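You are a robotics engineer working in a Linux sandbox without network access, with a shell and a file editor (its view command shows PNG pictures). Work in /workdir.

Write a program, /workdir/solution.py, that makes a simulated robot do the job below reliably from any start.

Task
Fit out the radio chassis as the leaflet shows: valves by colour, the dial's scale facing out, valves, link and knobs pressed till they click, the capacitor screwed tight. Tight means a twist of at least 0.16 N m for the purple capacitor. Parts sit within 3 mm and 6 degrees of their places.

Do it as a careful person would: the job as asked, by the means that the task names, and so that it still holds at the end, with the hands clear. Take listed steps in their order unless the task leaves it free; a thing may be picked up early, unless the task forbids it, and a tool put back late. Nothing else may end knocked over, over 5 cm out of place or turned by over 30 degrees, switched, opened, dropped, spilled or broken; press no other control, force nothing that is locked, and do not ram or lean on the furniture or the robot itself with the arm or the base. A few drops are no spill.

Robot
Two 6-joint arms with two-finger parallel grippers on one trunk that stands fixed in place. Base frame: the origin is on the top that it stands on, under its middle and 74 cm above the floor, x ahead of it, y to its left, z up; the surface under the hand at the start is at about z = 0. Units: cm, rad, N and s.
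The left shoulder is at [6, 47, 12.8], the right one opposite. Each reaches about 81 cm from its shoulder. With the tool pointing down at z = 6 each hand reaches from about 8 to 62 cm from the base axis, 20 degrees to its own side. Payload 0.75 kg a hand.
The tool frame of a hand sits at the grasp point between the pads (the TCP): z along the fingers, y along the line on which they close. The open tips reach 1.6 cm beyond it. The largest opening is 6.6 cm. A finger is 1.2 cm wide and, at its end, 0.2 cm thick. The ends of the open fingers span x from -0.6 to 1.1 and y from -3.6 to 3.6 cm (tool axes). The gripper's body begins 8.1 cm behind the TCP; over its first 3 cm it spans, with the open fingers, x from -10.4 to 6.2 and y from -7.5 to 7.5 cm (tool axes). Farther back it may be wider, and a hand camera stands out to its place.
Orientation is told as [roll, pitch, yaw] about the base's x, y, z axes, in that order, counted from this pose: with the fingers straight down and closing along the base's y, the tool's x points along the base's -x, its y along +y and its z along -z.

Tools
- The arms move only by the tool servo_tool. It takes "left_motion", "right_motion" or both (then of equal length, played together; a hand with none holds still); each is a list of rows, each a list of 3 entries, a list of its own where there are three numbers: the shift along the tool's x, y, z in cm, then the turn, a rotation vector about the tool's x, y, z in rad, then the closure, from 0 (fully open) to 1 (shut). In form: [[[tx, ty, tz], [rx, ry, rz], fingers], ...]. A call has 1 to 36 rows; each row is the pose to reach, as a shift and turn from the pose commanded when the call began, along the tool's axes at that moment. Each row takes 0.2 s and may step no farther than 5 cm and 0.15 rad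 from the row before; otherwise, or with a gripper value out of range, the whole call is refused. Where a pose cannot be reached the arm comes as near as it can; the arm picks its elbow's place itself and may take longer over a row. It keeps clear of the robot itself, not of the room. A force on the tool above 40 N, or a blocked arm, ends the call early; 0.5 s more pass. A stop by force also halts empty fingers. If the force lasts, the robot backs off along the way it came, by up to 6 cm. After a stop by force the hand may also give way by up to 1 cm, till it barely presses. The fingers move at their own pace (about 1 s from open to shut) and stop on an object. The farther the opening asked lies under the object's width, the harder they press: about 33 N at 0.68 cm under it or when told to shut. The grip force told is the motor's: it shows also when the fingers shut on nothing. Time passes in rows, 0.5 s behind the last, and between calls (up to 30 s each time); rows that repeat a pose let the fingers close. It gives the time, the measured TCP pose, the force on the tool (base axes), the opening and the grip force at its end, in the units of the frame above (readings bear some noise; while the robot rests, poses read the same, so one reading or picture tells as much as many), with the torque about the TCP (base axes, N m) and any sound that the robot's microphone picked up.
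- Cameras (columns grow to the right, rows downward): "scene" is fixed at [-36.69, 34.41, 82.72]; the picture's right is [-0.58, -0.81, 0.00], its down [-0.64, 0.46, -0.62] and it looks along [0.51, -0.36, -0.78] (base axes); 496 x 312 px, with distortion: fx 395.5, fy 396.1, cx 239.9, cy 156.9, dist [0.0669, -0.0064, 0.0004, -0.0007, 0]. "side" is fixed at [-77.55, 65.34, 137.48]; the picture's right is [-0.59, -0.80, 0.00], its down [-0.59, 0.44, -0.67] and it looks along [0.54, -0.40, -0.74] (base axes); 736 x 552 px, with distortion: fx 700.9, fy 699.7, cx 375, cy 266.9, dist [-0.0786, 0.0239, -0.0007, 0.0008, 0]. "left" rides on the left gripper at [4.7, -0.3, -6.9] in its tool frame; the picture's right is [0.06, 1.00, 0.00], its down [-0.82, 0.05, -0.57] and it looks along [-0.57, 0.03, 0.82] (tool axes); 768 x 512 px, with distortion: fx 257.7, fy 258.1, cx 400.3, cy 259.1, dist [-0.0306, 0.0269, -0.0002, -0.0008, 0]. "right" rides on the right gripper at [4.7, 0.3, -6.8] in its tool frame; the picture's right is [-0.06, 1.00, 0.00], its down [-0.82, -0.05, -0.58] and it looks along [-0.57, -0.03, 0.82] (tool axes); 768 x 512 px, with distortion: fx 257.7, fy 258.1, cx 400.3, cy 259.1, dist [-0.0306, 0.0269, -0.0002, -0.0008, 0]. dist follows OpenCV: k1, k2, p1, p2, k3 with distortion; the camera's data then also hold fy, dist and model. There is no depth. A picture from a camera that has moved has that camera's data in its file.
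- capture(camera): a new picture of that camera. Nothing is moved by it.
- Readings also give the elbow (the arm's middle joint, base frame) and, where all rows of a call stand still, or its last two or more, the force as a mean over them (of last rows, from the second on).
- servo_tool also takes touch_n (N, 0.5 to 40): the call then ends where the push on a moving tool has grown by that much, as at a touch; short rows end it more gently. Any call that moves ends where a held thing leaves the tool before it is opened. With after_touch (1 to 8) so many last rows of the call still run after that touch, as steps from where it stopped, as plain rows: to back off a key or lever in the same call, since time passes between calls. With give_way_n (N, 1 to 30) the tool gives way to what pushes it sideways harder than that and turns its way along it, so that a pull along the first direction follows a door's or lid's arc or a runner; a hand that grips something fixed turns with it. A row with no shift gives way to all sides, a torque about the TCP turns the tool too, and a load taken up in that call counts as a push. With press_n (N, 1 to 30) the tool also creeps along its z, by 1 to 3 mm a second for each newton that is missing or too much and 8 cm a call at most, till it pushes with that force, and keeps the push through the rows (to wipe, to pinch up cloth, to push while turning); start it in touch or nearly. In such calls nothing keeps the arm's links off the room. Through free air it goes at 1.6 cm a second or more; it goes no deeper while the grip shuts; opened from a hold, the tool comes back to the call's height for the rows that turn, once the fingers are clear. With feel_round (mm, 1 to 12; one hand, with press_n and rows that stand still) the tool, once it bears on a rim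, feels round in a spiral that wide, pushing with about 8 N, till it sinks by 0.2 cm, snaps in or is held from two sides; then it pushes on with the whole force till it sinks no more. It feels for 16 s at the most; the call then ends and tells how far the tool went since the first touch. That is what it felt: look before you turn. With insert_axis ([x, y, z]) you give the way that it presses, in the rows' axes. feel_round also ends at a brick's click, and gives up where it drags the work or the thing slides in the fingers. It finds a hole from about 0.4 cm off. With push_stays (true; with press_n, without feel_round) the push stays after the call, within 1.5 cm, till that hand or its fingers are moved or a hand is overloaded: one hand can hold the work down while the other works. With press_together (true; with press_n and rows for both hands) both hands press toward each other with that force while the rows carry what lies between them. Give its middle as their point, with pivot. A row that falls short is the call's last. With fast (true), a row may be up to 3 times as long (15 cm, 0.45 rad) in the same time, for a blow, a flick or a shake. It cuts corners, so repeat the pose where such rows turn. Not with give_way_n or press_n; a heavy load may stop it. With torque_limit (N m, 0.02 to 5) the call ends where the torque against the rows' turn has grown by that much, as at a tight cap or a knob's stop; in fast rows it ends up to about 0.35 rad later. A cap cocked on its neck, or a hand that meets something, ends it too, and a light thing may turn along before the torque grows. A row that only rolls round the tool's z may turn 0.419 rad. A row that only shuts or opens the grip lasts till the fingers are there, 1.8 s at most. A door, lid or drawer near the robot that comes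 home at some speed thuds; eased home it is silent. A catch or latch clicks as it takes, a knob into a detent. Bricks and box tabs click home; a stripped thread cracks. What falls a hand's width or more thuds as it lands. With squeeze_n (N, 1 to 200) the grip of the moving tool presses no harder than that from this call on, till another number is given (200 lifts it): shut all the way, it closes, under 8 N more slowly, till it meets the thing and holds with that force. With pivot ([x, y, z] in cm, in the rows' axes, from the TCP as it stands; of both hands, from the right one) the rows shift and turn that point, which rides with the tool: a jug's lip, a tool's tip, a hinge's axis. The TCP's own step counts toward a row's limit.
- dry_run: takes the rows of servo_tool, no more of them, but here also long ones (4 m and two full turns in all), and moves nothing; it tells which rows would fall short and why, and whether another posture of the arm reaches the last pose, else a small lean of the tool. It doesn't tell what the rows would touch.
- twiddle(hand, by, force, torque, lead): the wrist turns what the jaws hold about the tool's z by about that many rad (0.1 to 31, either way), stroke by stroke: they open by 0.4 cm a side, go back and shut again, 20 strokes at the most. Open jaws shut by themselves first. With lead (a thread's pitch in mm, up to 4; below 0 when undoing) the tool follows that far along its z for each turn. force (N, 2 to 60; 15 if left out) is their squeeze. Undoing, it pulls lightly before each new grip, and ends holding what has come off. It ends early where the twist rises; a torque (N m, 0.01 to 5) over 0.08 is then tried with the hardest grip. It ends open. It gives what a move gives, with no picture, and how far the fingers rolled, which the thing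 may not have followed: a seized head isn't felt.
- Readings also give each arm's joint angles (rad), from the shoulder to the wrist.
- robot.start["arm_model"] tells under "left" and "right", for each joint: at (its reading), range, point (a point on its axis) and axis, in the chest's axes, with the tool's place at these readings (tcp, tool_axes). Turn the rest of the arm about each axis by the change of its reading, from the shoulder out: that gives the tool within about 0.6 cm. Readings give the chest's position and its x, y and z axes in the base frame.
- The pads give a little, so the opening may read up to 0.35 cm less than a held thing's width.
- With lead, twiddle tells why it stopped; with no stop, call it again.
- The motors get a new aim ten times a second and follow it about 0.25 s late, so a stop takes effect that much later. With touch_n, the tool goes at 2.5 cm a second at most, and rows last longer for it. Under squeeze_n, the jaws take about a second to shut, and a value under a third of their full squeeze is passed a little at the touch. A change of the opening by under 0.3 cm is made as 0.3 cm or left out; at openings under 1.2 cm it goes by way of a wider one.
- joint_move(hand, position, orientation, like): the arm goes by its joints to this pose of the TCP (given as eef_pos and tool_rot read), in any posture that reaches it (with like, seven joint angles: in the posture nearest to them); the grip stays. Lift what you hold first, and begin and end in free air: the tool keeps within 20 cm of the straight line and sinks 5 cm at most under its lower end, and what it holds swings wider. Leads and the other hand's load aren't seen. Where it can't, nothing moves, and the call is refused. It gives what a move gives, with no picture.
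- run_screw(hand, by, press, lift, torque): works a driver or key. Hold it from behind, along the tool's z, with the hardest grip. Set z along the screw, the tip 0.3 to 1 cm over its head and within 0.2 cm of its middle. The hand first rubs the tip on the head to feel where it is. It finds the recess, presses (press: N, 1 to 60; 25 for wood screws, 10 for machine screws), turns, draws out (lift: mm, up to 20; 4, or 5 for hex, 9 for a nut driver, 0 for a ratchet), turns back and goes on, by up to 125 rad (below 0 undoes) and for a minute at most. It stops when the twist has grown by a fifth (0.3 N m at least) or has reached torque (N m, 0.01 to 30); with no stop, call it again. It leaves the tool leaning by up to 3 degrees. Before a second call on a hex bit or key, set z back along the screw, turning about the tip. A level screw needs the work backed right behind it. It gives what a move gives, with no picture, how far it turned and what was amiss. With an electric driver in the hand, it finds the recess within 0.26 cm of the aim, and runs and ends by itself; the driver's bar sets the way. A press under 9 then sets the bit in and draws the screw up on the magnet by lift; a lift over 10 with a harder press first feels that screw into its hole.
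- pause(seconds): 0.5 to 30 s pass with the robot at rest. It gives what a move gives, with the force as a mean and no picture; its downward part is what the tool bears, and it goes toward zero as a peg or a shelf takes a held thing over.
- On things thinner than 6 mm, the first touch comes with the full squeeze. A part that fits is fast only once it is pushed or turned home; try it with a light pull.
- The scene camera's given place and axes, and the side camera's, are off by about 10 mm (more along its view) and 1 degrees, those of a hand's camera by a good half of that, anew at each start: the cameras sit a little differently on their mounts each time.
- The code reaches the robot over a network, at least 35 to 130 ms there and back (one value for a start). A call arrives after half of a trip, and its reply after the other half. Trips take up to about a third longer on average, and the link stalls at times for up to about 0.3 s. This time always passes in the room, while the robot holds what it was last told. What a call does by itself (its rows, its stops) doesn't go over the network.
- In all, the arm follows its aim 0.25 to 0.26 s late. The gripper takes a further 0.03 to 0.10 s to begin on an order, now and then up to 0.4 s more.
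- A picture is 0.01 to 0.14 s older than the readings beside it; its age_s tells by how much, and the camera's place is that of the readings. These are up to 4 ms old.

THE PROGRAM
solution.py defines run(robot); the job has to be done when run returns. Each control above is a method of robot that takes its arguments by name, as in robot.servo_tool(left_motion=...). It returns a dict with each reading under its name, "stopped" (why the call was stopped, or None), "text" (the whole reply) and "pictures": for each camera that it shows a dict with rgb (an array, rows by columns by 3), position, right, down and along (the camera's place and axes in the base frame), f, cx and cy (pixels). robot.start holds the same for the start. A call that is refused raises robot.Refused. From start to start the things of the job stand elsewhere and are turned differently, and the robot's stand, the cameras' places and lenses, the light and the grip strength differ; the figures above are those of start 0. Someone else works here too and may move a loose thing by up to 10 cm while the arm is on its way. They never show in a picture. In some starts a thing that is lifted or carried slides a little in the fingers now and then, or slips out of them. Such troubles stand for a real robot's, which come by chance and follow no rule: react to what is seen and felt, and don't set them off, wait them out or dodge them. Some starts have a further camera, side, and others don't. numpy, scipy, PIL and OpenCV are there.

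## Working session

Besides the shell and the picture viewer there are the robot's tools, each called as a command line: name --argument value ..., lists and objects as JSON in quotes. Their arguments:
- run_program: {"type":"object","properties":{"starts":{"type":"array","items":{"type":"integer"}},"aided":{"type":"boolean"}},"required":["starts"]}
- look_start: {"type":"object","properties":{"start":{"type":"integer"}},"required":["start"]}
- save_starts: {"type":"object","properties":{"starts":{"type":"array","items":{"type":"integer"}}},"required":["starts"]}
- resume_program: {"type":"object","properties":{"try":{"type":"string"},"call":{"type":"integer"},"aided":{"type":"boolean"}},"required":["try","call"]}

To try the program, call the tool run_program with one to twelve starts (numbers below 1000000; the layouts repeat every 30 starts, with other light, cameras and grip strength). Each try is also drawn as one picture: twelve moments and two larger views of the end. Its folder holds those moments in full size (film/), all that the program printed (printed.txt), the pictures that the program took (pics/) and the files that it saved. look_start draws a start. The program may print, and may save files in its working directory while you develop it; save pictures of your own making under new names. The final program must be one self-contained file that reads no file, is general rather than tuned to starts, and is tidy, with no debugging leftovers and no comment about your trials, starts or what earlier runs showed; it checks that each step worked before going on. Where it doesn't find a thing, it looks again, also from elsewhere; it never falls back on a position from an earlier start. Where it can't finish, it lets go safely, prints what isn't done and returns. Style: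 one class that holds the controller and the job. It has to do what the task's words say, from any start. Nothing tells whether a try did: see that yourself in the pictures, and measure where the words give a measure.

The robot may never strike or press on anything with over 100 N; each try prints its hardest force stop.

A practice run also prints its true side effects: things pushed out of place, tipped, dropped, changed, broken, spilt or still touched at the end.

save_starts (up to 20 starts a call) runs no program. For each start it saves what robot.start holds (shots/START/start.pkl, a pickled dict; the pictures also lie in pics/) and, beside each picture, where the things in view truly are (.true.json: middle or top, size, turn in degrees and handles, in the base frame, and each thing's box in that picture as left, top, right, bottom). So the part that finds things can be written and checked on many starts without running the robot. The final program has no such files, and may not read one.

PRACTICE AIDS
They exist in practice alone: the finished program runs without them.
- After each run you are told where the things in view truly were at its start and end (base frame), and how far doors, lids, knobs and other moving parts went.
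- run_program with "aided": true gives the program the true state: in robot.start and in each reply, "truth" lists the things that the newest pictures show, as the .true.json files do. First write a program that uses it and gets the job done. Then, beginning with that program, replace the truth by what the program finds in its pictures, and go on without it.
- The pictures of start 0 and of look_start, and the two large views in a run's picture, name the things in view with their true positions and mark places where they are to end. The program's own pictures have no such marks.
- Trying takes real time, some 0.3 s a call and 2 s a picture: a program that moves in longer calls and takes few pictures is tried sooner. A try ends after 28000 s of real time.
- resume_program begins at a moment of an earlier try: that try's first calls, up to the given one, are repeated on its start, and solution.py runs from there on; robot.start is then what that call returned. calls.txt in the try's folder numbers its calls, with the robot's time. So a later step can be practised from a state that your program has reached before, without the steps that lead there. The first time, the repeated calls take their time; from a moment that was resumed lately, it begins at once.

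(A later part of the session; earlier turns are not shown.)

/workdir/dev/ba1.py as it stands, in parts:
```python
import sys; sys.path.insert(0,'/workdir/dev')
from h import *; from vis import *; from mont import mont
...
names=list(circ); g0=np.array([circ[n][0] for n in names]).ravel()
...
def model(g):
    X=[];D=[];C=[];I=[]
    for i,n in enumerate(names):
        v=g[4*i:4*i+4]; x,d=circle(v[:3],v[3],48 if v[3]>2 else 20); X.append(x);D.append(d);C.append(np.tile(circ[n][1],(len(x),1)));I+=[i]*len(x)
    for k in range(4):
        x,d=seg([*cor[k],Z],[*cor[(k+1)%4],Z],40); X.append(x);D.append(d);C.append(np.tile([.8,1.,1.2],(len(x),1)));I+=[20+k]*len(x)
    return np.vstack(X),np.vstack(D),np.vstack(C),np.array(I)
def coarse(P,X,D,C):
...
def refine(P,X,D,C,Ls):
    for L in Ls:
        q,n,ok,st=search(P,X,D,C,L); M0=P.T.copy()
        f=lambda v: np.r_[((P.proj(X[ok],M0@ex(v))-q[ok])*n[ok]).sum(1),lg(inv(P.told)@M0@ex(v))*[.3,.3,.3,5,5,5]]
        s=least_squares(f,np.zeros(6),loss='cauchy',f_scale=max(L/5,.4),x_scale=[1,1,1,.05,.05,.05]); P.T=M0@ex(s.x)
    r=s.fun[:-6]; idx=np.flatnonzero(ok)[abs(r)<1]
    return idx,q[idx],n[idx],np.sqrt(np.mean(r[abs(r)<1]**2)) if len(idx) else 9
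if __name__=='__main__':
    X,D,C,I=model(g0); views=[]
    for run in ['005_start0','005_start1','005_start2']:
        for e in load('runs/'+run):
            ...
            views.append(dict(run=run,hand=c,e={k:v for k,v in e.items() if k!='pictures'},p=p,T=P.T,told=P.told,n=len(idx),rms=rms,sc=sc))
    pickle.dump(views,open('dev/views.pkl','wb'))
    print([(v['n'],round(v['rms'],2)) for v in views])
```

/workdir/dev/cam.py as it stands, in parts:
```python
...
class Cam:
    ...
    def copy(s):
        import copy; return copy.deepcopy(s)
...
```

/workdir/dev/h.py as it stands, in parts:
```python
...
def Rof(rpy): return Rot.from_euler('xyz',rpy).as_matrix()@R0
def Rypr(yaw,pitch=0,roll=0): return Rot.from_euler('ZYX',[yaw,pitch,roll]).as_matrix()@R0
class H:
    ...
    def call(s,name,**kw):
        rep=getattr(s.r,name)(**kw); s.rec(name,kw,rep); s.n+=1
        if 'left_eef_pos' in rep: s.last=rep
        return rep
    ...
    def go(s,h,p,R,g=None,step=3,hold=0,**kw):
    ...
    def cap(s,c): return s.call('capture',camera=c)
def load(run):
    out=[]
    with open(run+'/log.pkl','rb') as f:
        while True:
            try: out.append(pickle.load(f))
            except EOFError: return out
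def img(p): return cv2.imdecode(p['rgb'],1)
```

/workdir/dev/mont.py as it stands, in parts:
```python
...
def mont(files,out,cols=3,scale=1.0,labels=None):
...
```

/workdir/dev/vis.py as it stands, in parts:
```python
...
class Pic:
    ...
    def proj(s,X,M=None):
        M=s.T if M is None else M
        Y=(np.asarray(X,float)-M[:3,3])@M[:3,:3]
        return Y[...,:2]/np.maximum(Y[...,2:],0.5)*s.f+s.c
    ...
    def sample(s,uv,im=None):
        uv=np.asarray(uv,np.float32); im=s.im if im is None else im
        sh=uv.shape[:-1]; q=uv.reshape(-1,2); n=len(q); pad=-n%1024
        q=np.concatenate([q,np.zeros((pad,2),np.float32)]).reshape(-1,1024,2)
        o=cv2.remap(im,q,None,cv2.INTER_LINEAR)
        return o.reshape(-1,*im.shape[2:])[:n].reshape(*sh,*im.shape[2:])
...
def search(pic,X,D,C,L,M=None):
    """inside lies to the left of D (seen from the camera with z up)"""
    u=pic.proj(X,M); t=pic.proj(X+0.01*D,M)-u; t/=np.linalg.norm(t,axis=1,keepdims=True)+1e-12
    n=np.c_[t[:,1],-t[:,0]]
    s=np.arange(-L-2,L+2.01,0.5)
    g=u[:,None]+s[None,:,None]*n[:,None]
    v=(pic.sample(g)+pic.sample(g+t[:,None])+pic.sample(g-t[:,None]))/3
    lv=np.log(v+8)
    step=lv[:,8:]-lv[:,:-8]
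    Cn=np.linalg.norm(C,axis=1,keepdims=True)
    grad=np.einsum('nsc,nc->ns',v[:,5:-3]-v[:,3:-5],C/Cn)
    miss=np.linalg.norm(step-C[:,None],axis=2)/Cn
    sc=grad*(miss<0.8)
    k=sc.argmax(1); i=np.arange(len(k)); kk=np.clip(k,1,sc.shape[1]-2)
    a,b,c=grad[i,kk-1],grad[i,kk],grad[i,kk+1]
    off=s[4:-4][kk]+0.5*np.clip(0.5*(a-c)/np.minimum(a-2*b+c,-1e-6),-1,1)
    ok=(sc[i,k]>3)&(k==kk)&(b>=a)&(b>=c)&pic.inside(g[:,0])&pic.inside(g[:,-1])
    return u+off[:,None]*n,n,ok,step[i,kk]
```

```bash
cd /workdir; cat > dev/ba2.py <<'E'
import sys; sys.path.insert(0,'/workdir/dev')
from ba1 import *
views=pickle.load(open('dev/views.pkl','rb'))
good=[v for v in views if v['n']>200][::2]
for v in good: v['P']=Pic(v['p']); v['P'].T=v['T']
g=g0.copy()
for it in range(4):
    X,D,C,I=model(g); JX=[(model(g+1e-4*e)[0]-X)/1e-4 for e in np.eye(len(g))]
    A=np.zeros((len(g),)*2); b=np.zeros(len(g)); rs=[];ii=[]
    for v in good:
        P=v['P']; idx,q,n,rms=refine(P,X,D,C,[3])
        q,n,ok,st=search(P,X,D,C,3); r=((P.proj(X)-q)*n).sum(1); ok&=abs(r)<2.5; w=ok/(1+(r/.6)**2)*np.where(I>=20,.3,1)
        Jp=np.array([((P.proj(X,P.T@ex(1e-5*e))-q)*n).sum(1)-r for e in np.eye(6)]).T/1e-5
        Jg=np.array([((P.proj(X+1e-4*j)-q)*n).sum(1)-r for j in JX]).T/1e-4
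        Hpp=Jp.T@(w[:,None]*Jp); Hpg=Jp.T@(w[:,None]*Jg); K=np.linalg.solve(Hpp,Hpg)
        A+=Jg.T@(w[:,None]*Jg)-Hpg.T@K; b+=Jg.T@(w*r)-K.T@(Jp.T@(w*r)); rs.append(r[ok]); ii.append(I[ok])
    g=g-np.linalg.solve(A+1e-2*np.eye(len(g)),b); rs=np.concatenate(rs); ii=np.concatenate(ii)
    print(it,np.median(abs(rs)),len(rs))
for n,v in zip(names,g.reshape(-1,4)): print(n,v.round(3),np.median(abs(rs[ii==names.index(n)])).round(2))
print([(k,np.median(rs[ii==k]).round(2),np.median(abs(rs[ii==k])).round(2)) for k in range(20,24)])
np.save('dev/g.npy',g)
E
time python3 dev/ba2.py | sed 's/np.float64//g'
```

```text
0 0.4830657631918105 19615
1 0.28358884620682806 20437
2 0.21864470111043743 20506
3 0.21097868072267656 20518
red [19.382 12.457  4.678  2.366] 0.17
yel [19.396  6.149  4.737  2.35 ] 0.46
grn [ 1.9366e+01 -7.0000e-03  4.7440e+00  2.3580e+00] 0.18
blu [19.359 -6.22   4.765  2.356] 0.14
wht [ 19.322 -12.436   4.811   2.353] 0.19
blk [25.773 -5.43   4.777  2.349] 0.12
stud [25.785  0.386  4.771  1.196] 0.11
s1 [12.74  -2.996  4.954  0.735] 0.44
s2 [12.749 -8.208  5.046  0.73 ] 0.49
s3 [ 12.729 -13.466   5.131   0.691] 0.58
[(20, (0.13), (0.3)), (21, (-0.27), (0.29)), (22, (0.13), (0.22)), (23, (-0.06), (0.2))]
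real	0m4.578s
user	0m7.547s
sys	0m0.416s
```

```bash
cd /workdir; cat > dev/ca.py <<'E'
import sys; sys.path.insert(0,'/workdir/dev')
from ba1 import *
views=pickle.load(open('dev/views.pkl','rb')); g=np.load('dev/g.npy'); X,D,C,I=model(g)
for run in ['005_start0','005_start1','005_start2']:
  for hand in ['left','right']:
    A=[];B=[]
    for v in views:
        if v['n']<150 or v['run']!=run or v['hand']!=hand: continue
        P=Pic(v['p']); P.T=v['T']; refine(P,X,D,C,[3]); m=(I==5)|(I==6)|(I==4); im=P.im.copy(); R=[];OK=True
        for ch in range(3):
            P.im=np.repeat(im[...,ch:ch+1],3,2); q,n,ok,st=search(P,X[m],D[m],np.repeat(C[m][:,ch:ch+1],3,1),3); R.append((q*n).sum(1)); OK=OK&ok
        u=(q-P.c)/300; A.append(np.c_[n,(u*n).sum(1),np.ones(len(n))][OK]); B.append(np.c_[R[0]-R[1],R[2]-R[1]][OK])
    A=np.vstack(A);B=np.vstack(B); k=(abs(B)<1.5).all(1); x=np.linalg.lstsq(A[k],B[k],rcond=None)[0]; print(run,hand,x.T.round(2).tolist(),(B[k]-A[k]@x).std(0).round(2))
v=views[7]; im=cv2.imdecode(v['p']['rgb'],1); P=Pic(v['p']); P.T=v['T']; u=P.proj([19.4,6.2,4.7]).astype(int); print(u)
c=im[u[1]-45:u[1]+45,u[0]-45:u[0]+45]
mont([cv2.resize(x,None,fx=5,fy=5,interpolation=0) for x in [c]+[np.repeat(c[...,k:k+1],3,2) for k in (0,2)]],'v/a.png',3)
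E
python3 dev/ca.py
```

```text
005_start0 left [[0.0, 0.01, 0.02, -0.01], [-0.01, 0.0, -0.03, -0.0]] [0.04 0.08]
005_start0 right [[-0.0, 0.0, 0.0, -0.0], [-0.0, 0.0, -0.02, -0.01]] [0.04 0.04]
005_start1 left [[0.0, 0.01, 0.02, -0.01], [-0.0, -0.0, -0.02, -0.0]] [0.04 0.06]
005_start1 right [[0.0, 0.01, 0.01, -0.0], [0.0, 0.0, -0.0, -0.0]] [0.04 0.04]
005_start2 left [[-0.0, 0.01, 0.01, -0.01], [0.0, -0.0, -0.02, -0.0]] [0.03 0.02]
005_start2 right [[-0.0, 0.0, 0.01, -0.0], [0.0, -0.0, -0.01, -0.01]] [0.03 0.02]
[452 169]
```

View /workdir/v/a.png

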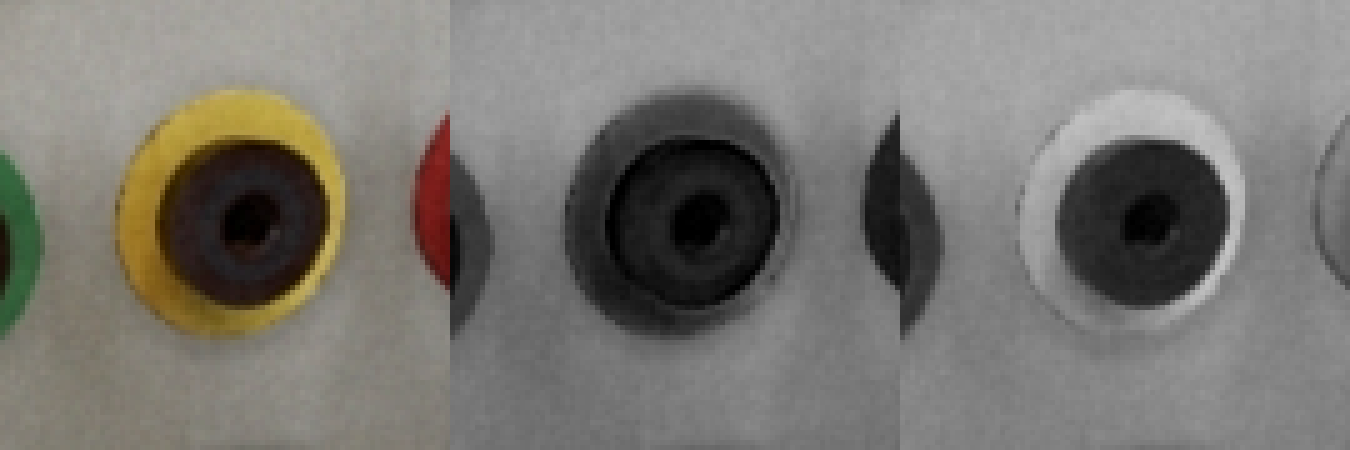

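```bash
cd /workdir; python3 - <<'E'
s=open('dev/vis.py').read()
s=s.replace("grad=np.einsum('nsc,nc->ns',v[:,5:-3]-v[:,3:-5],C/Cn)","y=v@[.299,.587,.114]; grad=(y[:,5:-3]-y[:,3:-5])*np.sign(y[:,8:]-y[:,:-8])")
s=s.replace("sc=grad*(miss<0.8)","sc=grad*np.clip(2*(0.85-miss),0,1)").replace("ok=(sc[i,k]>3)","ok=(sc[i,k]>2.5)")
s=s.replace("k=sc.argmax(1); i=np.arange(len(k))","sc[:,1:-1]*=(grad[:,1:-1]>=grad[:,2:])&(grad[:,1:-1]>=grad[:,:-2]); k=sc.argmax(1); i=np.arange(len(k))")
open('dev/vis.py','w').write(s)
s=open('dev/ba2.py').read()
s=s.replace("np.where(I>=20,.3,1)","np.where(I>=20,.0,1)").replace("    X,D,C,I=model(g); JX=[(model(g+1e-4*e)[0]-X)/1e-4 for e in np.eye(len(g))]","    X,D,C,I=model(g); m=I<20; JX=[(model(g+1e-4*e)[0]-X)[m]/1e-4 for e in np.eye(len(g))]; X,D,C,I=X[m],D[m],C[m],I[m]")
s=s.replace("g=g0.copy()","g=np.load('dev/g.npy').reshape(-1,4); g[:5,0]=19.4; g[:5,1]=[12.4,6.2,0,-6.2,-12.4]; g[:6,2]=4.6; g[6:,2]-=.15; g=g.ravel(); pr=np.full(len(g),1e-2); pr[[0,1,2,16,17,18,22]]=1e9")
s=s.replace("1e-2*np.eye(len(g))","np.diag(pr)").replace("print([(k,","#").replace("refine(P,X,D,C,[3])","refine(P,X,D,C,[5,3] if it==0 else [3])")
open('dev/ba2.py','w').write(s)
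E
python3 dev/ba2.py
```

```text
0 0.24790321386316183 14419
1 0.19620298530157254 14434
2 0.18947799743614424 14439
3 0.18806697817778129 14434
red [19.4   12.4    4.6    2.357] 0.16
yel [19.422  6.221  4.512  2.381] 0.48
grn [ 1.9414e+01 -6.0000e-03  4.5930e+00  2.3530e+00] 0.19
blu [19.421 -6.2    4.58   2.35 ] 0.16
wht [ 19.4   -12.4     4.6     2.345] 0.18
blk [25.808 -5.399  4.6    2.339] 0.11
stud [25.81   0.397  4.615  1.192] 0.13
s1 [12.815 -3.008  4.727  0.739] 0.36
s2 [12.836 -8.198  4.821  0.739] 0.47
s3 [ 12.816 -13.445   4.982   0.672] 0.48
```

```bash
cd /workdir; cat > dev/elev.py <<'E'
import sys; sys.path.insert(0,'/workdir/dev')
from ba1 import *
def grid(o,us,vs,S):
    o=np.ascontiguousarray((255*(np.clip(o,0,255)/255)**0.75).astype(np.uint8)[...,::-1])
    for a in np.arange(np.ceil(us.min()),us.max(),1):
        x=int(np.argmin(abs(us-a))); o[::6,x]=(255,255,0); cv2.putText(o,f'{a:.0f}',(x+2,o.shape[0]-4),0,.4,(255,255,0))
    for a in np.arange(np.ceil(vs.min()),vs.max(),1):
        y=int(np.argmin(abs(vs-a))); o[y,::6]=(255,255,0); cv2.putText(o,f'{a:.0f}',(2,y-2),0,.4,(255,255,0))
    return o
def elev(P,c,half,z0,z1,S=50,e=None):
    d=np.array([c[0],c[1],0])-P.T[:3,3]; d[2]=0; d/=np.linalg.norm(d); e=np.array([d[1],-d[0],0]) if e is None else np.array(e)
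    us=np.arange(-half,half,1/S); zs=np.arange(z1,z0,-1/S)
    G=np.array([c[0],c[1],0])+us[None,:,None]*e+zs[:,None,None]*np.array([0,0,1])
    return grid(P.sample(P.proj(G),P.rgb),us,zs,S)
def plan(P,c,half,z,S=50):
    xs=np.arange(c[0]+half,c[0]-half,-1/S); ys=np.arange(c[1]+half,c[1]-half,-1/S)
    G=np.stack([*np.meshgrid(xs,ys,indexing='ij'),np.full((len(xs),len(ys)),z)],-1)
    return P.sample(P.proj(G),P.rgb).astype(float),ys,xs
if __name__=='__main__':
    g=np.array([[19.4,12.4,4.6,2.35],[19.4,6.2,4.6,2.35],[19.4,0,4.6,2.35],[19.4,-6.2,4.6,2.35],[19.4,-12.4,4.6,2.35],[25.8,-5.4,4.6,2.35],[25.8,.4,4.6,1.2],[12.8,-3,4.8,.73],[12.8,-8.2,4.8,.73],[12.8,-13.4,4.8,.73]]).ravel(); np.save('dev/g.npy',g)
    X,D,C,I=model(g); m=(I<20)&(I!=1)&~((I>6)&(np.arange(len(I))%3>0)); views=pickle.load(open('dev/views.pkl','rb'))
    for v in views:
        P=Pic(v['p']); P.T=v['T']; idx,q,n,rms=refine(P,X[m],D[m],C[m],[6,4,3,3]); v.update(T=P.T,n=len(idx),rms=rms,nf=len(set(I[m][idx])))
    pickle.dump(views,open('dev/views.pkl','wb'))
E
python3 dev/elev.py; cat > dev/e2.py <<'E'
import sys; sys.path.insert(0,'/workdir/dev')
from elev import *
views=[v for v in pickle.load(open('dev/views.pkl','rb')) if v['n']>130]
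for v in views: v['P']=Pic(v['p']); v['P'].T=v['T']; v['P'].im=None
def vis(v,c):
    u=v['P'].proj(c); return 20<u[0]<748 and 15<u[1]<(200+ (60 if 340<u[0]<460 else 0))
def best(c,n=2):
    vs=[v for v in views if vis(v,[*c,4.6]) and vis(v,[*c,7])]
    f=lambda v: np.linalg.norm(v['T'][:2,3]-c)/np.linalg.norm(v['T'][:3,3]-[*c,5])**2
    return sorted(vs,key=lambda v:-f(v))[:n]
if __name__=='__main__':
    o=[]
    for c in [(19.4,-6.2),(25.8,-5.4),(25.8,.4),(25.8,6.4),(12.8,-8.2),(12.4,2.4)]:
        o+=[elev(v['P'],c,3,3.2,10,S=52) for v in best(np.array(c))]
    for c,z in [((25.8,6.4),4.8),((25.8,12.4),4.8),((12.4,2.4),4.6),((12.4,14),4.6),((25.8,-12),9.2),((12,-14),4.6)]:
        ps=[plan(v['P'],c,3,z,52) for v in views if vis(v,[*c,z])]
        o.append(grid(np.median([p[0] for p in ps],0),ps[0][1],ps[0][2],52))
    mont(o,'v/a.png',6)
E
python3 dev/e2.py
```

```text
(no output)
```

View /workdir/v/a.png

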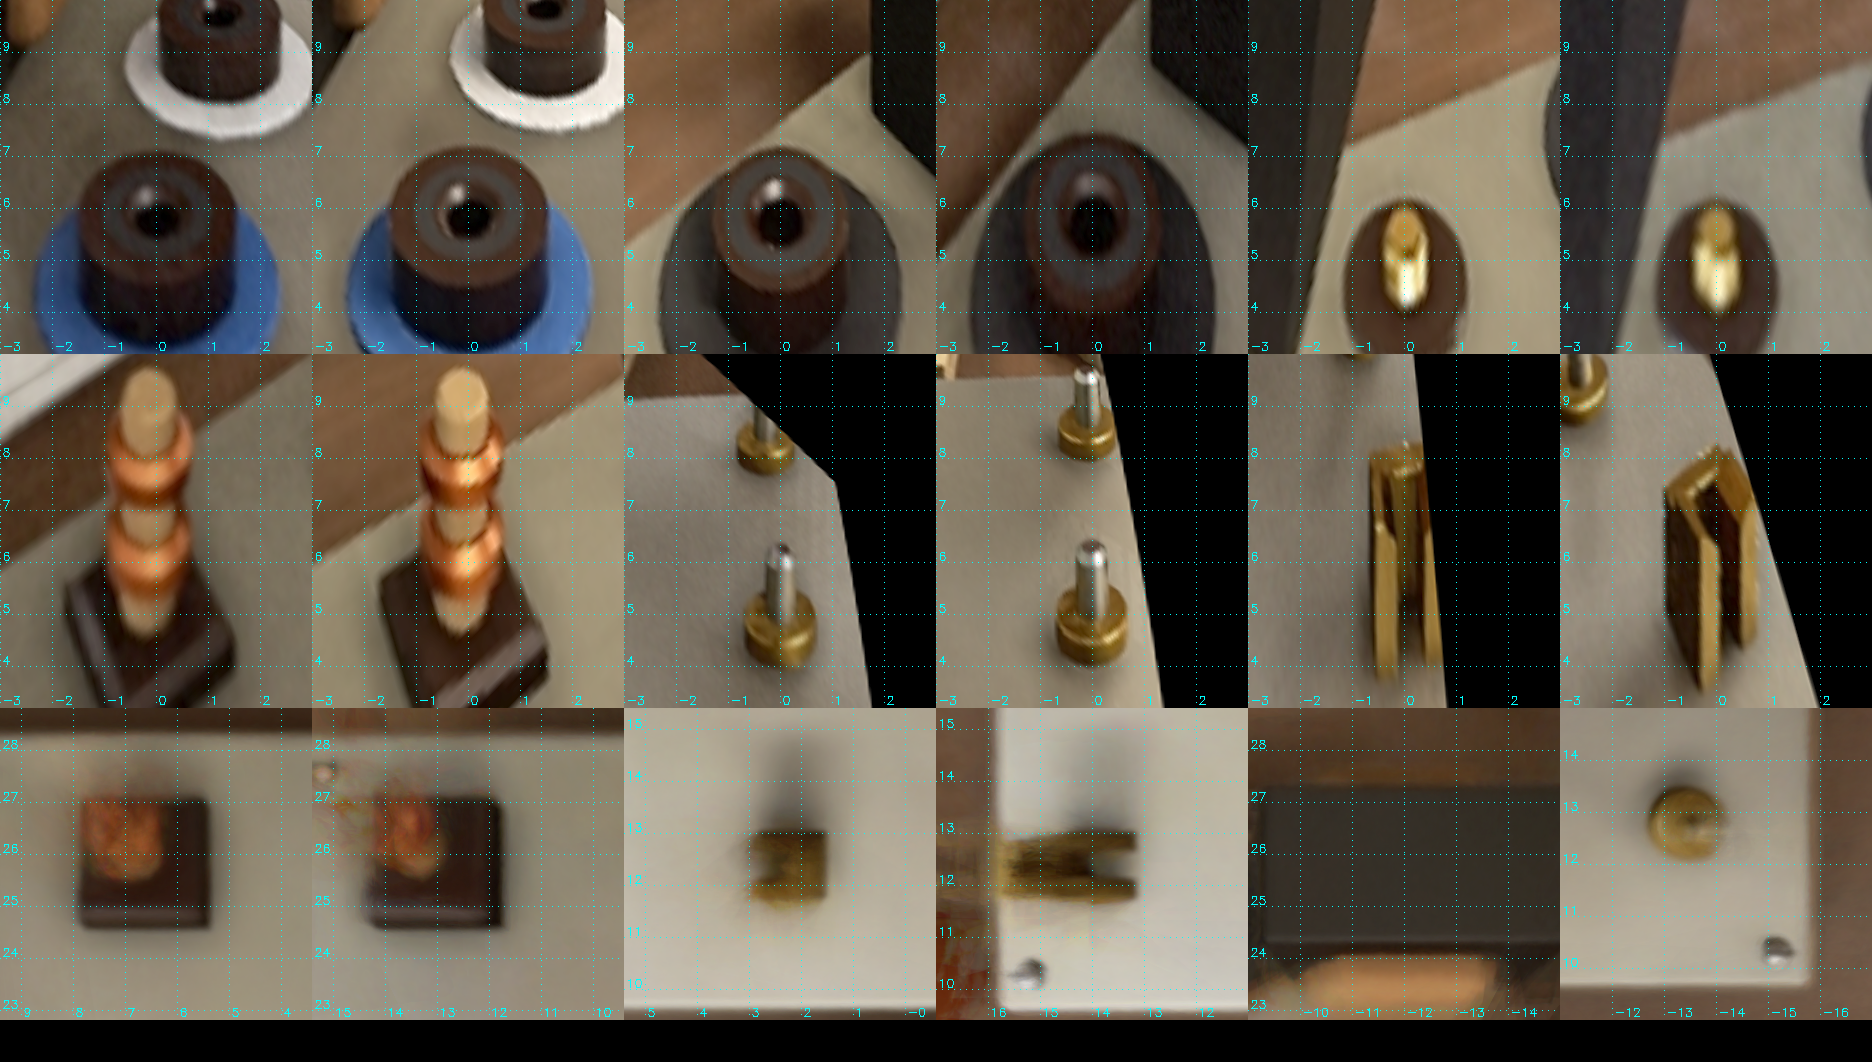

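```bash
cd /workdir; cat > dev/kin.py <<'E'
import sys; sys.path.insert(0,'/workdir/dev')
from h import *; from vis import *
from scipy.optimize import least_squares
J=[0,1,3,4,5,6]
class Arm:
    def __init__(s,st,h):
        m=st['arm_model'][h]; s.at=np.array(m['at'])[J]; s.ax=np.array(m['axis'])[J]; s.ax/=np.linalg.norm(s.ax,axis=1,keepdims=True)
        c=np.array(st['chest position']); s.pt=np.array(m['point'])[J]+c; s.M=T(np.array(m['tool_axes']).T,np.array(m['tcp'])+c)
    def fk(s,q):
        M=np.eye(4); ax=[];pt=[]
        for a,p,d in zip(s.ax,s.pt,q-s.at):
            ax.append(M[:3,:3]@a); pt.append(ap(M,p)); R=Rot.from_rotvec(a*d).as_matrix(); M=M@T(R,p-R@p)
        return M@s.M,np.array(ax),np.array(pt)
def read(e,h): return T(Rof(e[h+'_tool_rot']),e[h+'_eef_pos'])
if __name__=='__main__':
  np.set_printoptions(suppress=True,precision=2,linewidth=170)
  views=[v for v in pickle.load(open('dev/views.pkl','rb')) if v['n']>100 and v['nf']>=4]
  for run in ['005_start0','005_start1','005_start2']:
    st=load('runs/'+run)[0]
    for h in ['left','right']:
        A=Arm(st,h); V=[v for v in views if v['run']==run and v['hand']==h]
        Q=[np.array(v['e'][h+'_joint angles'])[J] for v in V]; Rd=[read(v['e'],h) for v in V]
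        print(run,h,len(V),'fk vs read',np.abs([lg(inv(A.fk(q)[0])@r) for q,r in zip(Q,Rd)]).max(0)*[1,1,1,57,57,57])
        def tq(q):
            M,ax,pt=A.fk(q); com=[(pt[1]+pt[2])/2,(pt[2]+pt[4])/2,pt[5]]; ms=[.8,.6,.9]; first=[1,3,5]
            return np.array([sum(m*np.cross(c-pt[j],[0,0,-.098])@ax[j] for c,m,f in zip(com,ms,first) if j<=f) for j in range(6)])
        TQ=[tq(q) for q in Q]; FK=[A.fk(q)[0] for q in Q]
        for name,k in [('cam',6),('+off',12),('+sag',15),('+gain',21)]:
            def res(x):
                x=np.r_[x,np.zeros(30)]; o=[]
                for v,q,r,t,F in zip(V,Q,Rd,TQ,FK):
                    d=x[6:12]+t*np.array([0,x[12],x[13],0,x[14],0])+x[15:21]*(q-np.mean(Q,0)); E=A.fk(q+d)[0]@inv(F)
                    c=E@v['told']@ex(x[:6]); e=lg(inv(c)@v['T']); o.append(e*[1,1,1,20,20,20])
                return np.r_[np.ravel(o),x[:6]*[.1,.1,.1,5,5,5],x[6:k]*1]
            s=least_squares(res,np.zeros(k)); r=s.fun[:6*len(V)].reshape(-1,6)*[1,1,1,57.3/20,57.3/20,57.3/20]
            print('  ',name,np.sqrt((r**2).mean(0)),s.x[:3],s.x[3:6]*57.3,s.x[6:]*57.3)
E
python3 dev/kin.py
```

```text
Traceback (most recent call last):
  File "/workdir/dev/kin.py", line 22, in <module>
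    Q=[np.array(v['e'][h+'_joint angles'])[J] for v in V]; Rd=[read(v['e'],h) for v in V]
                ~~~~~~^^^^^^^^^^^^^^^^^^^
KeyError: 'left_joint angles'
```

```bash
cd /workdir; python3 - <<'E'
import sys; sys.path.insert(0,'dev')
from h import *
L=load('runs/005_start0'); print({k:v for k,v in L[3].items() if k!='pictures'},{k:v for k,v in L[3]['pictures']['right'].items() if k!='rgb'})
print(L[2]['text'])
views=pickle.load(open('dev/views.pkl','rb')); i=0
for run in ['005_start0','005_start1','005_start2']:
    L=load('runs/'+run)
    for a,b in zip(L,L[1:]):
        if b['call']=='capture': views[i]['e']={k:v for k,v in a.items() if k!='pictures'}; i+=1
pickle.dump(views,open('dev/views.pkl','wb'))
E
python3 dev/kin.py
```

```text
{'stopped': None, 'text': 'taken', 'taken': '', 'call': 'capture', 'kw': {'camera': 'right'}} {'position': array([ 15.35, -21.66,  24.16]), 'right': array([-0.2945,  0.9551, -0.0338]), 'down': array([0.8001, 0.2658, 0.5377]), 'along': array([ 0.5225,  0.1312, -0.8425]), 'f': 257.7, 'cx': 400.3, 'cy': 259.1, 'fy': 258.1, 'dist': array([-0.0306,  0.0269, -0.0002, -0.0008,  0.    ]), 'model': 'radial', 'age_s': 0.047}
time: 4.3
left_eef_pos: [22.05, 35.97, 25.96]
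left_tool_rot: [-0.004, -0.005, 0.0]
left_contact_force: [1.6, -0.7, 1.5]
left_moment: [-0.07, -0.14, -0.01]
left_finger_gap: 6.61
left_grasp_force: 0.0
left_joint angles: [0.602, -0.541, 0.0, 1.965, 0.0, 1.71, 0.6]
left_elbow: [-2.49, 52.89, 41.58]
right_eef_pos: [19.63, -20.59, 17.08]
right_tool_rot: [-0.032, 0.046, 0.36]
right_contact_force: [1.6, 4.2, 1.0]
right_moment: [-0.13, 0.03, 0.02]
right_finger_gap: 6.61
right_grasp_force: 0.0
right_joint angles: [1.089, -0.147, 0.0, 1.93, 0.007, 1.414, 0.728]
right_elbow: [6.7, -45.7, 43.39]
right joints allow a turn about the tool's z of: [2.269, -3.665]
chest position: [-0.0, 0.01, 12.81]
chest axes: [[1.0, 0.0, 0.0], [0.0, 1.0, 0.0], [0.0, 0.0, 1.0]]
005_start0 left 23 fk vs read [0.04 0.06 0.08 0.18 0.08 0.12]
   cam [0.33 0.2  0.18 1.2  0.71 0.41] [-0.31  0.23 -2.21] [ 0.66  1.21 -4.57] []
   +off [0.11 0.14 0.14 0.39 0.28 0.18] [ 0.28  0.41 -1.44] [-0.13  0.27 -0.16] [ 0.58 -0.59 -0.13  1.14 -1.4   4.73]
   +sag [0.11 0.14 0.11 0.39 0.31 0.2 ] [ 0.26  0.37 -1.38] [-0.1   0.29 -0.12] [ 0.58 -1.   -0.33  1.12 -1.31  4.77  0.06  0.04  0.32]
   +gain [0.11 0.14 0.1  0.35 0.26 0.2 ] [ 0.23  0.34 -1.34] [-0.08  0.3  -0.12] [ 0.56 -1.91 -0.28  1.1  -1.31  4.75  0.19  0.06 -2.09  0.1  -1.13 -0.67 -0.77 -1.97 -0.15]
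005_start0 right 26 fk vs read [0.05 0.04 0.09 0.23 0.12 0.12]
   cam [0.16 0.16 0.13 1.1  1.16 0.77] [-0.02 -0.17 -0.26] [1.4  0.11 1.94] []
   +off [0.09 0.13 0.11 0.33 0.21 0.1 ] [-0.17 -0.37  0.4 ] [-0.29 -0.09  0.03] [-0.55 -0.51 -0.2   2.54 -0.17  1.07]
   +sag [0.1  0.13 0.1  0.32 0.24 0.12] [-0.15 -0.4   0.46] [-0.26 -0.13  0.01] [-0.56 -0.89 -0.17  2.53 -0.11  1.07  0.05 -0.02  0.25]
   +gain [0.1  0.12 0.08 0.32 0.22 0.12] [-0.14 -0.44  0.49] [-0.24 -0.14  0.01] [-0.6  -2.31  1.82  2.52 -0.12  1.03  0.28 -0.56 -1.03  0.47 -1.48 -0.49 -0.27 -1.42  0.01]
005_start1 left 19 fk vs read [0.07 0.05 0.07 0.09 0.15 0.16]
   cam [0.12 0.17 0.07 0.55 0.53 0.37] [-0.12  0.21  0.83] [-1.   -2.    2.32] []
   +off [0.1  0.15 0.07 0.36 0.26 0.14] [-0.31  0.05  1.1 ] [-0.1   0.01  0.14] [ 0.26 -0.28 -0.36 -1.05  0.02 -2.63]
   +sag [0.1  0.14 0.07 0.36 0.27 0.14] [-0.31  0.04  1.12] [-0.07  0.01  0.15] [ 0.27 -0.4  -0.92 -1.08  0.06 -2.61  0.02  0.15  0.16]
   +gain [0.1  0.14 0.07 0.37 0.26 0.11] [-0.32  0.05  1.1 ] [-0.06  0.    0.15] [ 0.27 -2.34  0.66 -1.08  0.   -2.61  0.33 -0.28 -0.67 -0.08 -1.67 -0.23 -0.2  -0.82 -0.05]
005_start1 right 25 fk vs read [0.05 0.06 0.08 0.12 0.16 0.11]
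   cam [0.15 0.15 0.11 0.65 0.47 0.41] [ 0.5   0.22 -0.71] [ 0.76  2.13 -1.52] []
   +off [0.09 0.12 0.07 0.32 0.17 0.12] [ 0.58  0.32 -0.42] [0.06 0.21 0.01] [ 0.08 -0.15 -0.02  1.11 -0.43 -2.23]
   +sag [0.09 0.12 0.04 0.32 0.2  0.12] [ 0.6   0.29 -0.37] [ 0.1   0.18 -0.01] [ 0.07 -0.49 -0.42  1.09 -0.38 -2.22  0.05  0.1   0.13]
   +gain [0.09 0.11 0.05 0.3  0.18 0.14] [ 0.61  0.23 -0.31] [ 0.11  0.18 -0.01] [ 0.03  0.19 -1.49  1.09 -0.26 -2.25 -0.08  0.39 -1.44  0.55  0.36 -0.33 -0.09 -1.05  0.01]
005_start2 left 22 fk vs read [0.07 0.09 0.07 0.09 0.13 0.13]
   cam [0.23 0.23 0.2  0.83 0.44 0.25] [-0.87 -0.09 -0.12] [-0.46  0.42 -2.95] []
   +off [0.11 0.13 0.13 0.45 0.3  0.16] [-0.34 -0.    0.37] [-0.36 -0.12 -0.23] [ 0.58 -0.   -0.76  0.06 -0.66  3.16]
   +sag [0.11 0.12 0.11 0.45 0.33 0.18] [-0.35 -0.04  0.43] [-0.3  -0.09 -0.2 ] [ 0.58 -0.39 -1.23  0.02 -0.58  3.18  0.05  0.11  0.49]
   +gain [0.11 0.12 0.11 0.4  0.29 0.19] [-0.33 -0.02  0.39] [-0.28 -0.14 -0.2 ] [ 0.58 -2.04  0.26  0.01 -0.64  3.2   0.34 -0.31 -0.86 -0.67 -1.62 -0.26 -1.12 -1.19 -0.15]
005_start2 right 25 fk vs read [0.06 0.09 0.07 0.14 0.11 0.15]
   cam [0.12 0.15 0.08 0.45 0.55 0.37] [-0.43  0.77 -0.69] [ 0.28  2.42 -3.3 ] []
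   +off [0.1  0.13 0.05 0.35 0.22 0.12] [-0.15  0.59 -0.37] [-0.51  0.08 -0.05] [-0.25  0.24 -0.9   0.98  0.97 -4.14]
   +sag [0.1  0.13 0.06 0.33 0.22 0.13] [-0.16  0.58 -0.37] [-0.49  0.09 -0.04] [-0.25  0.36 -1.05  0.96  1.   -4.15 -0.02  0.03  0.42]
   +gain [0.09 0.11 0.07 0.3  0.21 0.15] [-0.14  0.54 -0.36] [-0.46  0.11 -0.08] [-0.29  0.2  -0.87  0.94  0.93 -4.15 -0.01  0.02 -1.83  0.44 -0.61 -0.75 -0.16 -1.79  0.02]
```

```bash
cd /workdir; cat > solution.py <<'E'
import sys; sys.path.insert(0,'/workdir/dev')
from h import *
def run(robot):
    h=H(robot)
    h.go('left',[22,36,26],Rypr(0))
    H_='right'
    h.go(H_,[17,-5,14],Rypr(0),hold=2); h.cap(H_)
    def rows(rs,**kw): return h.call('servo_tool',**{H_+'_motion':[[list(map(float,r[:3])),list(map(float,r[3:6])),h.g[H_]] for r in rs]},**kw)
    for ax in range(3):
        for sg in [1]*5+[-1]*10+[1]*5:
            d=np.zeros(6); d[ax]=0.1*sg; rows([d])
            h.log.append(0)
        h.cap(H_)
    # dither
    for k,d in enumerate([(0,0,0),(.1,0,0),(.1,0,0),(0,.1,0),(0,.1,0),(0,0,.1),(0,0,.1),(-.2,0,0),(0,-.2,0),(0,0,-.2)]):
        d=np.r_[d,0,0,0]
        a=np.array([.4,.4,.4,.02,.02,.02]); rs=[]
        for i,s in enumerate([1,-.8,.62,-.46,.32,-.2,.1]):
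            rs+=[d+s*a]*2
        rows(rs+[d]); h.cap(H_)
    h.go(H_,[15,-3,12],Rypr(0,0.2),hold=2)
    for g in (0,.25,.5,.75,1):
        h.g[H_]=g; rows([np.zeros(6)]*3); h.cap(H_)
    h.g[H_]=0
    h.go(H_,[24,-12,22],Rypr(0),hold=2)
    h.go('left',[22,14,24],Rypr(-np.pi/2,0),hold=2)
    h.go('left',[22,8,24],Rypr(-np.pi/2,-.9),hold=2); h.cap('left')
    h.go(H_,[24,-12,22],Rypr(np.pi/2),hold=2); h.cap('left')
    h.go(H_,[24,-12,22],Rypr(np.pi/4),hold=2); h.cap('left')
    h.go(H_,[24,-12,22],Rypr(-np.pi/4),hold=2); h.cap('left')
E
```

```text
(no output)
```

run_program --starts '[0,2]'

```text
start 0: the program ran to its end; ended at 121 s after 107 calls; force stops 0; side effects: none; picture: runs/006_start0/film.png
truly, at the start (base frame, cm): copper valve shield middle [3.0, 23.7, 3.3], turned -117.0 degrees; square coil can middle [31.8, -20.0, 2.9], turned -96.0 degrees; square coil can middle [24.5, -24.5, 2.9], turned -68.0 degrees; tuning dial plate middle [16.6, -32.8, 3.4], turned -101.0 degrees; red radio valve middle [22.4, 27.7, 4.8], turned -94.0 degrees; yellow radio valve middle [29.0, 33.4, 5.4], turned -94.0 degrees; green radio valve middle [22.9, 33.8, 4.5], turned -94.0 degrees; blue radio valve middle [28.2, 21.1, 5.2], turned -94.0 degrees; white radio valve middle [28.6, 27.2, 5.8], turned -94.0 degrees; voltage link middle [22.0, 21.5, 2.5], turned -94.0 degrees; purple capacitor middle [34.2, -30.1, 3.0], turned -115.0 degrees; radio knob middle [8.7, -22.3, 1.0], turned -96.0 degrees; radio knob middle [16.9, -20.2, 1.0], turned -98.0 degrees; radio knob middle [5.0, -30.0, 1.0], turned -110.0 degrees; radio chassis middle [19.0, 0.0, 4.6], turned -90.0 degrees; radio leaflet middle [49.4, 0.7, 13.3], turned -77.0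 degrees
truly, at the end (base frame, cm): copper valve shield middle [3.0, 23.7, 3.3], turned -117.0 degrees; square coil can middle [31.8, -20.0, 2.9], turned -96.0 degrees; square coil can middle [24.5, -24.5, 2.9], turned -68.0 degrees; tuning dial plate middle [16.6, -32.8, 3.4], turned -101.0 degrees; red radio valve middle [22.4, 27.7, 4.8], turned -94.0 degrees; yellow radio valve middle [29.0, 33.4, 5.4], turned -94.0 degrees; green radio valve middle [22.9, 33.8, 4.5], turned -94.0 degrees; blue radio valve middle [28.2, 21.1, 5.2], turned -94.0 degrees; white radio valve middle [28.6, 27.2, 5.8], turned -94.0 degrees; voltage link middle [22.0, 21.5, 2.5], turned -94.0 degrees; purple capacitor middle [34.2, -30.1, 3.0], turned -115.0 degrees; radio knob middle [8.7, -22.3, 1.0], turned -96.0 degrees; radio knob middle [16.9, -20.2, 1.0], turned -98.0 degrees; radio knob middle [5.0, -30.0, 1.0], turned -110.0 degrees; radio chassis middle [19.0, 0.0, 4.6], turned -90.0 degrees; dial block middle [16.6, -32.8, 1.0], turned -101.0 degrees

start 2: the program ran to its end; ended at 115 s after 107 calls; force stops 0; side effects: none; picture: runs/006_start2/film.png
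truly, at the start (base frame, cm): copper valve shield middle [10.2, 20.5, 3.3], turned -109.0 degrees; square coil can middle [29.6, -20.3, 2.9], turned -70.0 degrees; square coil can middle [25.7, -28.1, 2.9], turned -83.0 degrees; tuning dial plate middle [19.1, -27.0, 3.4], turned -90.0 degrees; red radio valve middle [21.4, 33.3, 4.8], turned -98.0 degrees; yellow radio valve middle [28.5, 38.5, 5.4], turned -98.0 degrees; green radio valve middle [22.4, 39.4, 4.5], turned -98.0 degrees; blue radio valve middle [26.7, 26.2, 5.2], turned -98.0 degrees; white radio valve middle [27.6, 32.4, 5.8], turned -98.0 degrees; voltage link middle [20.5, 27.2, 2.5], turned -98.0 degrees; purple capacitor middle [24.1, -37.5, 3.0], turned -94.0 degrees; radio knob middle [2.2, -23.8, 1.0], turned -113.0 degrees; radio knob middle [11.2, -30.0, 1.0], turned -55.0 degrees; radio knob middle [11.7, -23.9, 1.0], turned -94.0 degrees; radio leaflet middle [48.9, -5.8, 13.3], turned -104.0 degrees; radio chassis middle [19.0, 0.0, 4.6], turned -90.0 degrees
truly, at the end (base frame, cm): copper valve shield middle [10.2, 20.5, 3.3], turned -109.0 degrees; square coil can middle [29.6, -20.3, 2.9], turned -70.0 degrees; square coil can middle [25.7, -28.1, 2.9], turned -83.0 degrees; tuning dial plate middle [19.1, -27.0, 3.4], turned -90.0 degrees; red radio valve middle [21.4, 33.3, 4.8], turned -98.0 degrees; yellow radio valve middle [28.5, 38.5, 5.4], turned -98.0 degrees; green radio valve middle [22.4, 39.4, 4.5], turned -98.0 degrees; blue radio valve middle [26.7, 26.2, 5.2], turned -98.0 degrees; white radio valve middle [27.6, 32.4, 5.8], turned -98.0 degrees; voltage link middle [20.5, 27.2, 2.5], turned -98.0 degrees; purple capacitor middle [24.1, -37.5, 3.0], turned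 -94.0 degrees; radio knob middle [2.2, -23.8, 1.0], turned -113.0 degrees; radio knob middle [11.2, -30.0, 1.0], turned -55.0 degrees; radio knob middle [11.7, -23.9, 1.0], turned -94.0 degrees; radio chassis middle [19.0, 0.0, 4.6], turned -90.0 degrees; dial block middle [19.1, -27.0, 1.0], turned -90.0 degrees
```

```bash
cd /workdir; cat > dev/fr.py <<'E'
import sys; sys.path.insert(0,'/workdir/dev')
from ba1 import *; from kin import *
np.set_printoptions(suppress=True,precision=2,linewidth=170)
g=np.load('dev/g.npy'); X,D,C,I=model(g); m=(I<20)&(I!=1)&~((I>6)&(np.arange(len(I))%3>0)); m0=(I<7)&(np.arange(len(I))%3==0)
for run in ['006_start0','006_start2']:
    L=load('runs/'+run); M0=read(L[2],'right'); cmd=np.zeros(3); k=0; ser=[]; T0=None
    for i,e in enumerate(L[3:],3):
        if e['call']=='capture':
            if 'right' not in e['pictures']: break
            P=Pic(e['pictures']['right'])
            if T0 is None: P.T=coarse(P,X[m0],D[m0],C[m0])[1]; refine(P,X[m],D[m],C[m],[10,6,4,3,3]); T0=P.T; told0=P.told; CT=inv(told0)@M0
            else: P.T=T0@inv(told0)@P.told; refine(P,X[m],D[m],C[m],[5,3,3])
            if len(ser)>5: print('  steps',np.round(np.array(ser)[:,k]*100).astype(int).tolist()); k+=1
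            ser=[]
            if i<88: print('cmd',cmd,'read',lg(inv(M0)@last if i>3 else np.eye(4))*[1,1,1,57,57,57],'cap',lg(inv(M0)@P.told@CT)[:3],'true',lg(inv(T0@CT)@P.T@CT)*[1,1,1,57,57,57],L[i-1]['right_contact_force'],round(L[i-1]['time']))
        else:
            last=read(e,'right')
            if 'right_motion' in e['kw']: cmd=cmd+e['kw']['right_motion'][-1][0]
            ser.append(lg(inv(M0)@last)[:3])
L=load('runs/006_start0'); caps=[e for e in L if e['call']=='capture']
mont([cv2.rotate((255*(img(list(e['pictures'].values())[0])/255)**.65).astype(np.uint8),cv2.ROTATE_180) for e in [caps[-9],caps[-7]]+caps[-4:]],'v/a.png',3,.85)
E
python3 dev/fr.py
```

```text
cmd [0. 0. 0.] read [0. 0. 0. 0. 0. 0.] cap [ 0.  0. -0.] true [ 0. -0.  0.  0. -0.  0.] [1.0, 5.8, 0.2] 4
  steps [4, 4, 21, 26, 38, 38, 38, 31, 24, 9, -2, -5, -16, -18, -33, -33, -34, -21, -18, -6]
cmd [-0.  0.  0.] read [-0.06 -0.06 -0.17 -0.34 -0.11  0.11] cap [-0.06 -0.08 -0.15] true [-0.02 -0.06 -0.15 -0.33 -0.19  0.12] [0.4, 1.5, -0.6] 21
  steps [-5, -4, -2, 9, 17, 18, 19, 18, 14, 5, -6, -17, -26, -30, -43, -44, -44, -43, -38, -27]
cmd [-0. -0.  0.] read [ 0.07 -0.27 -0.33 -0.51 -0.11  0.23] cap [ 0.04 -0.27 -0.34] true [ 0.07 -0.2  -0.36 -0.48 -0.02  0.2 ] [-0.8, -4.1, -1.8] 38
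  steps [-37, -38, -40, -40, -36, -35, -34, -35, -39, -40, -43, -45, -54, -56, -59, -68, -70, -71, -69, -70]
cmd [-0. -0. -0.] read [ 0.02 -0.08 -0.7  -0.91 -0.23  0.23] cap [ 0.04 -0.09 -0.68] true [ 0.08 -0.02 -0.71 -0.8  -0.19  0.17] [0.6, 2.4, 2.3] 55
cmd [-0. -0. -0.] read [ 0.03 -0.09 -0.15 -0.46 -0.23  0.  ] cap [ 0.02 -0.11 -0.16] true [ 0.05 -0.09 -0.15 -0.37 -0.21 -0.05] [0.4, -0.4, -1.1] 59
cmd [ 0.1 -0.  -0. ] read [ 0.15 -0.17 -0.2  -0.23 -0.34  0.  ] cap [ 0.13 -0.17 -0.17] true [ 0.17 -0.15 -0.2  -0.13 -0.31  0.01] [-0.5, 1.3, -0.4] 63
cmd [ 0.2 -0.  -0. ] read [ 0.27 -0.16 -0.46 -0.34 -0.29 -0.11] cap [ 0.27 -0.17 -0.43] true [ 0.31 -0.18 -0.41 -0.36 -0.32 -0.19] [-0.7, 0.4, -0.1] 67
cmd [ 0.2  0.1 -0. ] read [ 0.29  0.04 -0.27 -0.46 -0.29 -0.11] cap [ 0.29  0.03 -0.25] true [ 0.34  0.02 -0.23 -0.46 -0.39 -0.17] [0.3, 1.3, -1.9] 70
cmd [ 0.2  0.2 -0. ] read [ 0.25  0.15 -0.26 -0.34 -0.23 -0.17] cap [ 0.25  0.14 -0.23] true [ 0.29  0.18 -0.25 -0.24 -0.22 -0.16] [0.2, 2.0, -0.6] 74
cmd [0.2 0.2 0.1] read [ 0.28  0.08 -0.26 -0.4  -0.11  0.11] cap [ 0.27  0.07 -0.23] true [ 0.33  0.09 -0.25 -0.35 -0.16  0.13] [1.7, 3.1, -0.3] 78
cmd [0.2 0.2 0.2] read [ 0.29  0.03 -0.1  -0.34 -0.12 -0.17] cap [ 0.28  0.01 -0.1 ] true [ 0.32  0.04 -0.11 -0.16 -0.14 -0.14] [0.2, -2.7, -1.4] 82
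cmd [-0.   0.2  0.2] read [ 0.06  0.12 -0.17 -0.4  -0.4   0.23] cap [ 0.02  0.11 -0.13] true [ 0.06  0.13 -0.16 -0.39 -0.37  0.14] [0.9, 1.2, 0.5] 86
cmd [-0.  -0.   0.2] read [ 0.07 -0.05 -0.14 -0.51 -0.11 -0.11] cap [ 0.05 -0.06 -0.11] true [ 0.07 -0.06 -0.14 -0.51 -0.   -0.08] [-1.4, -0.8, -1.3] 90
cmd [-0. -0. -0.] read [ 0.1  -0.12 -0.27 -0.23 -0.11  0.  ] cap [ 0.08 -0.12 -0.24] true [ 0.11 -0.09 -0.26 -0.21 -0.14  0.02] [0.6, -1.4, -1.4] 93
cmd [0. 0. 0.] read [0. 0. 0. 0. 0. 0.] cap [0. 0. 0.] true [-0. -0. -0.  0. -0.  0.] [2.4, 6.2, 0.8] 4
  steps [17, 28, 34, 51, 52, 52, 52, 52, 47, 36, 24, 8, -10, -15, -18, -22, -22, -22, -19, -6]
cmd [-0.  0.  0.] read [-0.06 -0.21 -0.13 -0.28 -0.28  0.  ] cap [-0.1  -0.18 -0.08] true [-0.07 -0.2  -0.12 -0.23 -0.16 -0.01] [1.2, 3.6, -0.1] 20
  steps [-17, -15, -4, 3, 19, 19, 19, 19, 9, -12, -19, -25, -47, -47, -62, -63, -63, -48, -43, -35]
cmd [-0. -0.  0.] read [ 0.06 -0.35 -0.44 -0.8  -0.4  -0.05] cap [ 0.04 -0.29 -0.44] true [ 0.09 -0.31 -0.44 -0.73 -0.3  -0.08] [-1.4, -4.4, -2.5] 36
  steps [-51, -51, -51, -51, -49, -47, -46, -46, -46, -48, -59, -61, -67, -71, -76, -77, -78, -77, -79, -78]
cmd [-0. -0. -0.] read [ 0.05 -0.17 -0.78 -0.97 -0.4   0.  ] cap [ 0.06 -0.15 -0.72] true [ 0.09 -0.16 -0.74 -0.95 -0.42 -0.03] [0.0, 1.9, 1.4] 51
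cmd [-0. -0. -0.] read [ 0.05 -0.23 -0.15 -0.4  -0.29 -0.28] cap [ 0.05 -0.22 -0.12] true [ 0.06 -0.2  -0.14 -0.26 -0.14 -0.24] [0.8, 5.0, 1.0] 55
cmd [ 0.1 -0.  -0. ] read [ 0.15 -0.37 -0.28 -0.4  -0.28  0.  ] cap [ 0.14 -0.34 -0.23] true [ 0.17 -0.34 -0.27 -0.3  -0.19  0.01] [-1.1, -2.7, -1.4] 59
cmd [ 0.2 -0.  -0. ] read [ 0.29 -0.24 -0.24 -0.4  -0.17 -0.17] cap [ 0.27 -0.23 -0.18] true [ 0.27 -0.19 -0.2  -0.39 -0.01 -0.23] [0.0, 1.8, 0.2] 62
cmd [ 0.2  0.1 -0. ] read [ 0.33 -0.12 -0.4  -0.68 -0.28  0.  ] cap [ 0.34 -0.12 -0.36] true [ 0.33 -0.1  -0.39 -0.64 -0.17 -0.03] [-0.4, -2.5, -0.7] 66
cmd [ 0.2  0.2 -0. ] read [ 0.39 -0.02 -0.16 -0.46 -0.29 -0.05] cap [ 0.4  -0.01 -0.11] true [ 0.37 -0.   -0.14 -0.42 -0.07 -0.12] [0.5, 4.9, 1.7] 70
cmd [0.2 0.2 0.1] read [ 0.41  0.05 -0.21 -0.63 -0.17 -0.11] cap [ 0.39  0.04 -0.14] true [ 0.36  0.07 -0.17 -0.51 -0.09 -0.14] [0.2, 2.1, -0.7] 74
cmd [0.2 0.2 0.2] read [ 0.33  0.1  -0.03 -0.4  -0.34 -0.17] cap [0.3  0.09 0.01] true [ 0.3   0.15 -0.02 -0.24 -0.17 -0.21] [1.0, 3.4, -0.2] 77
cmd [-0.   0.2  0.2] read [ 0.16  0.08 -0.11 -0.51 -0.28  0.12] cap [ 0.16  0.13 -0.09] true [ 0.15  0.11 -0.09 -0.48 -0.18  0.12] [1.7, 2.7, 0.8] 81
cmd [-0.  -0.   0.2] read [ 0.16 -0.22  0.03 -0.29 -0.29 -0.17] cap [ 0.18 -0.18  0.1 ] true [ 0.2  -0.18  0.07 -0.23 -0.08 -0.26] [0.8, -0.1, -2.1] 85
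cmd [-0. -0. -0.] read [ 0.07 -0.17 -0.54 -0.91 -0.4  -0.17] cap [ 0.03 -0.14 -0.51] true [ 0.07 -0.16 -0.52 -0.8  -0.31 -0.22] [0.5, -0.9, 0.3] 88
```

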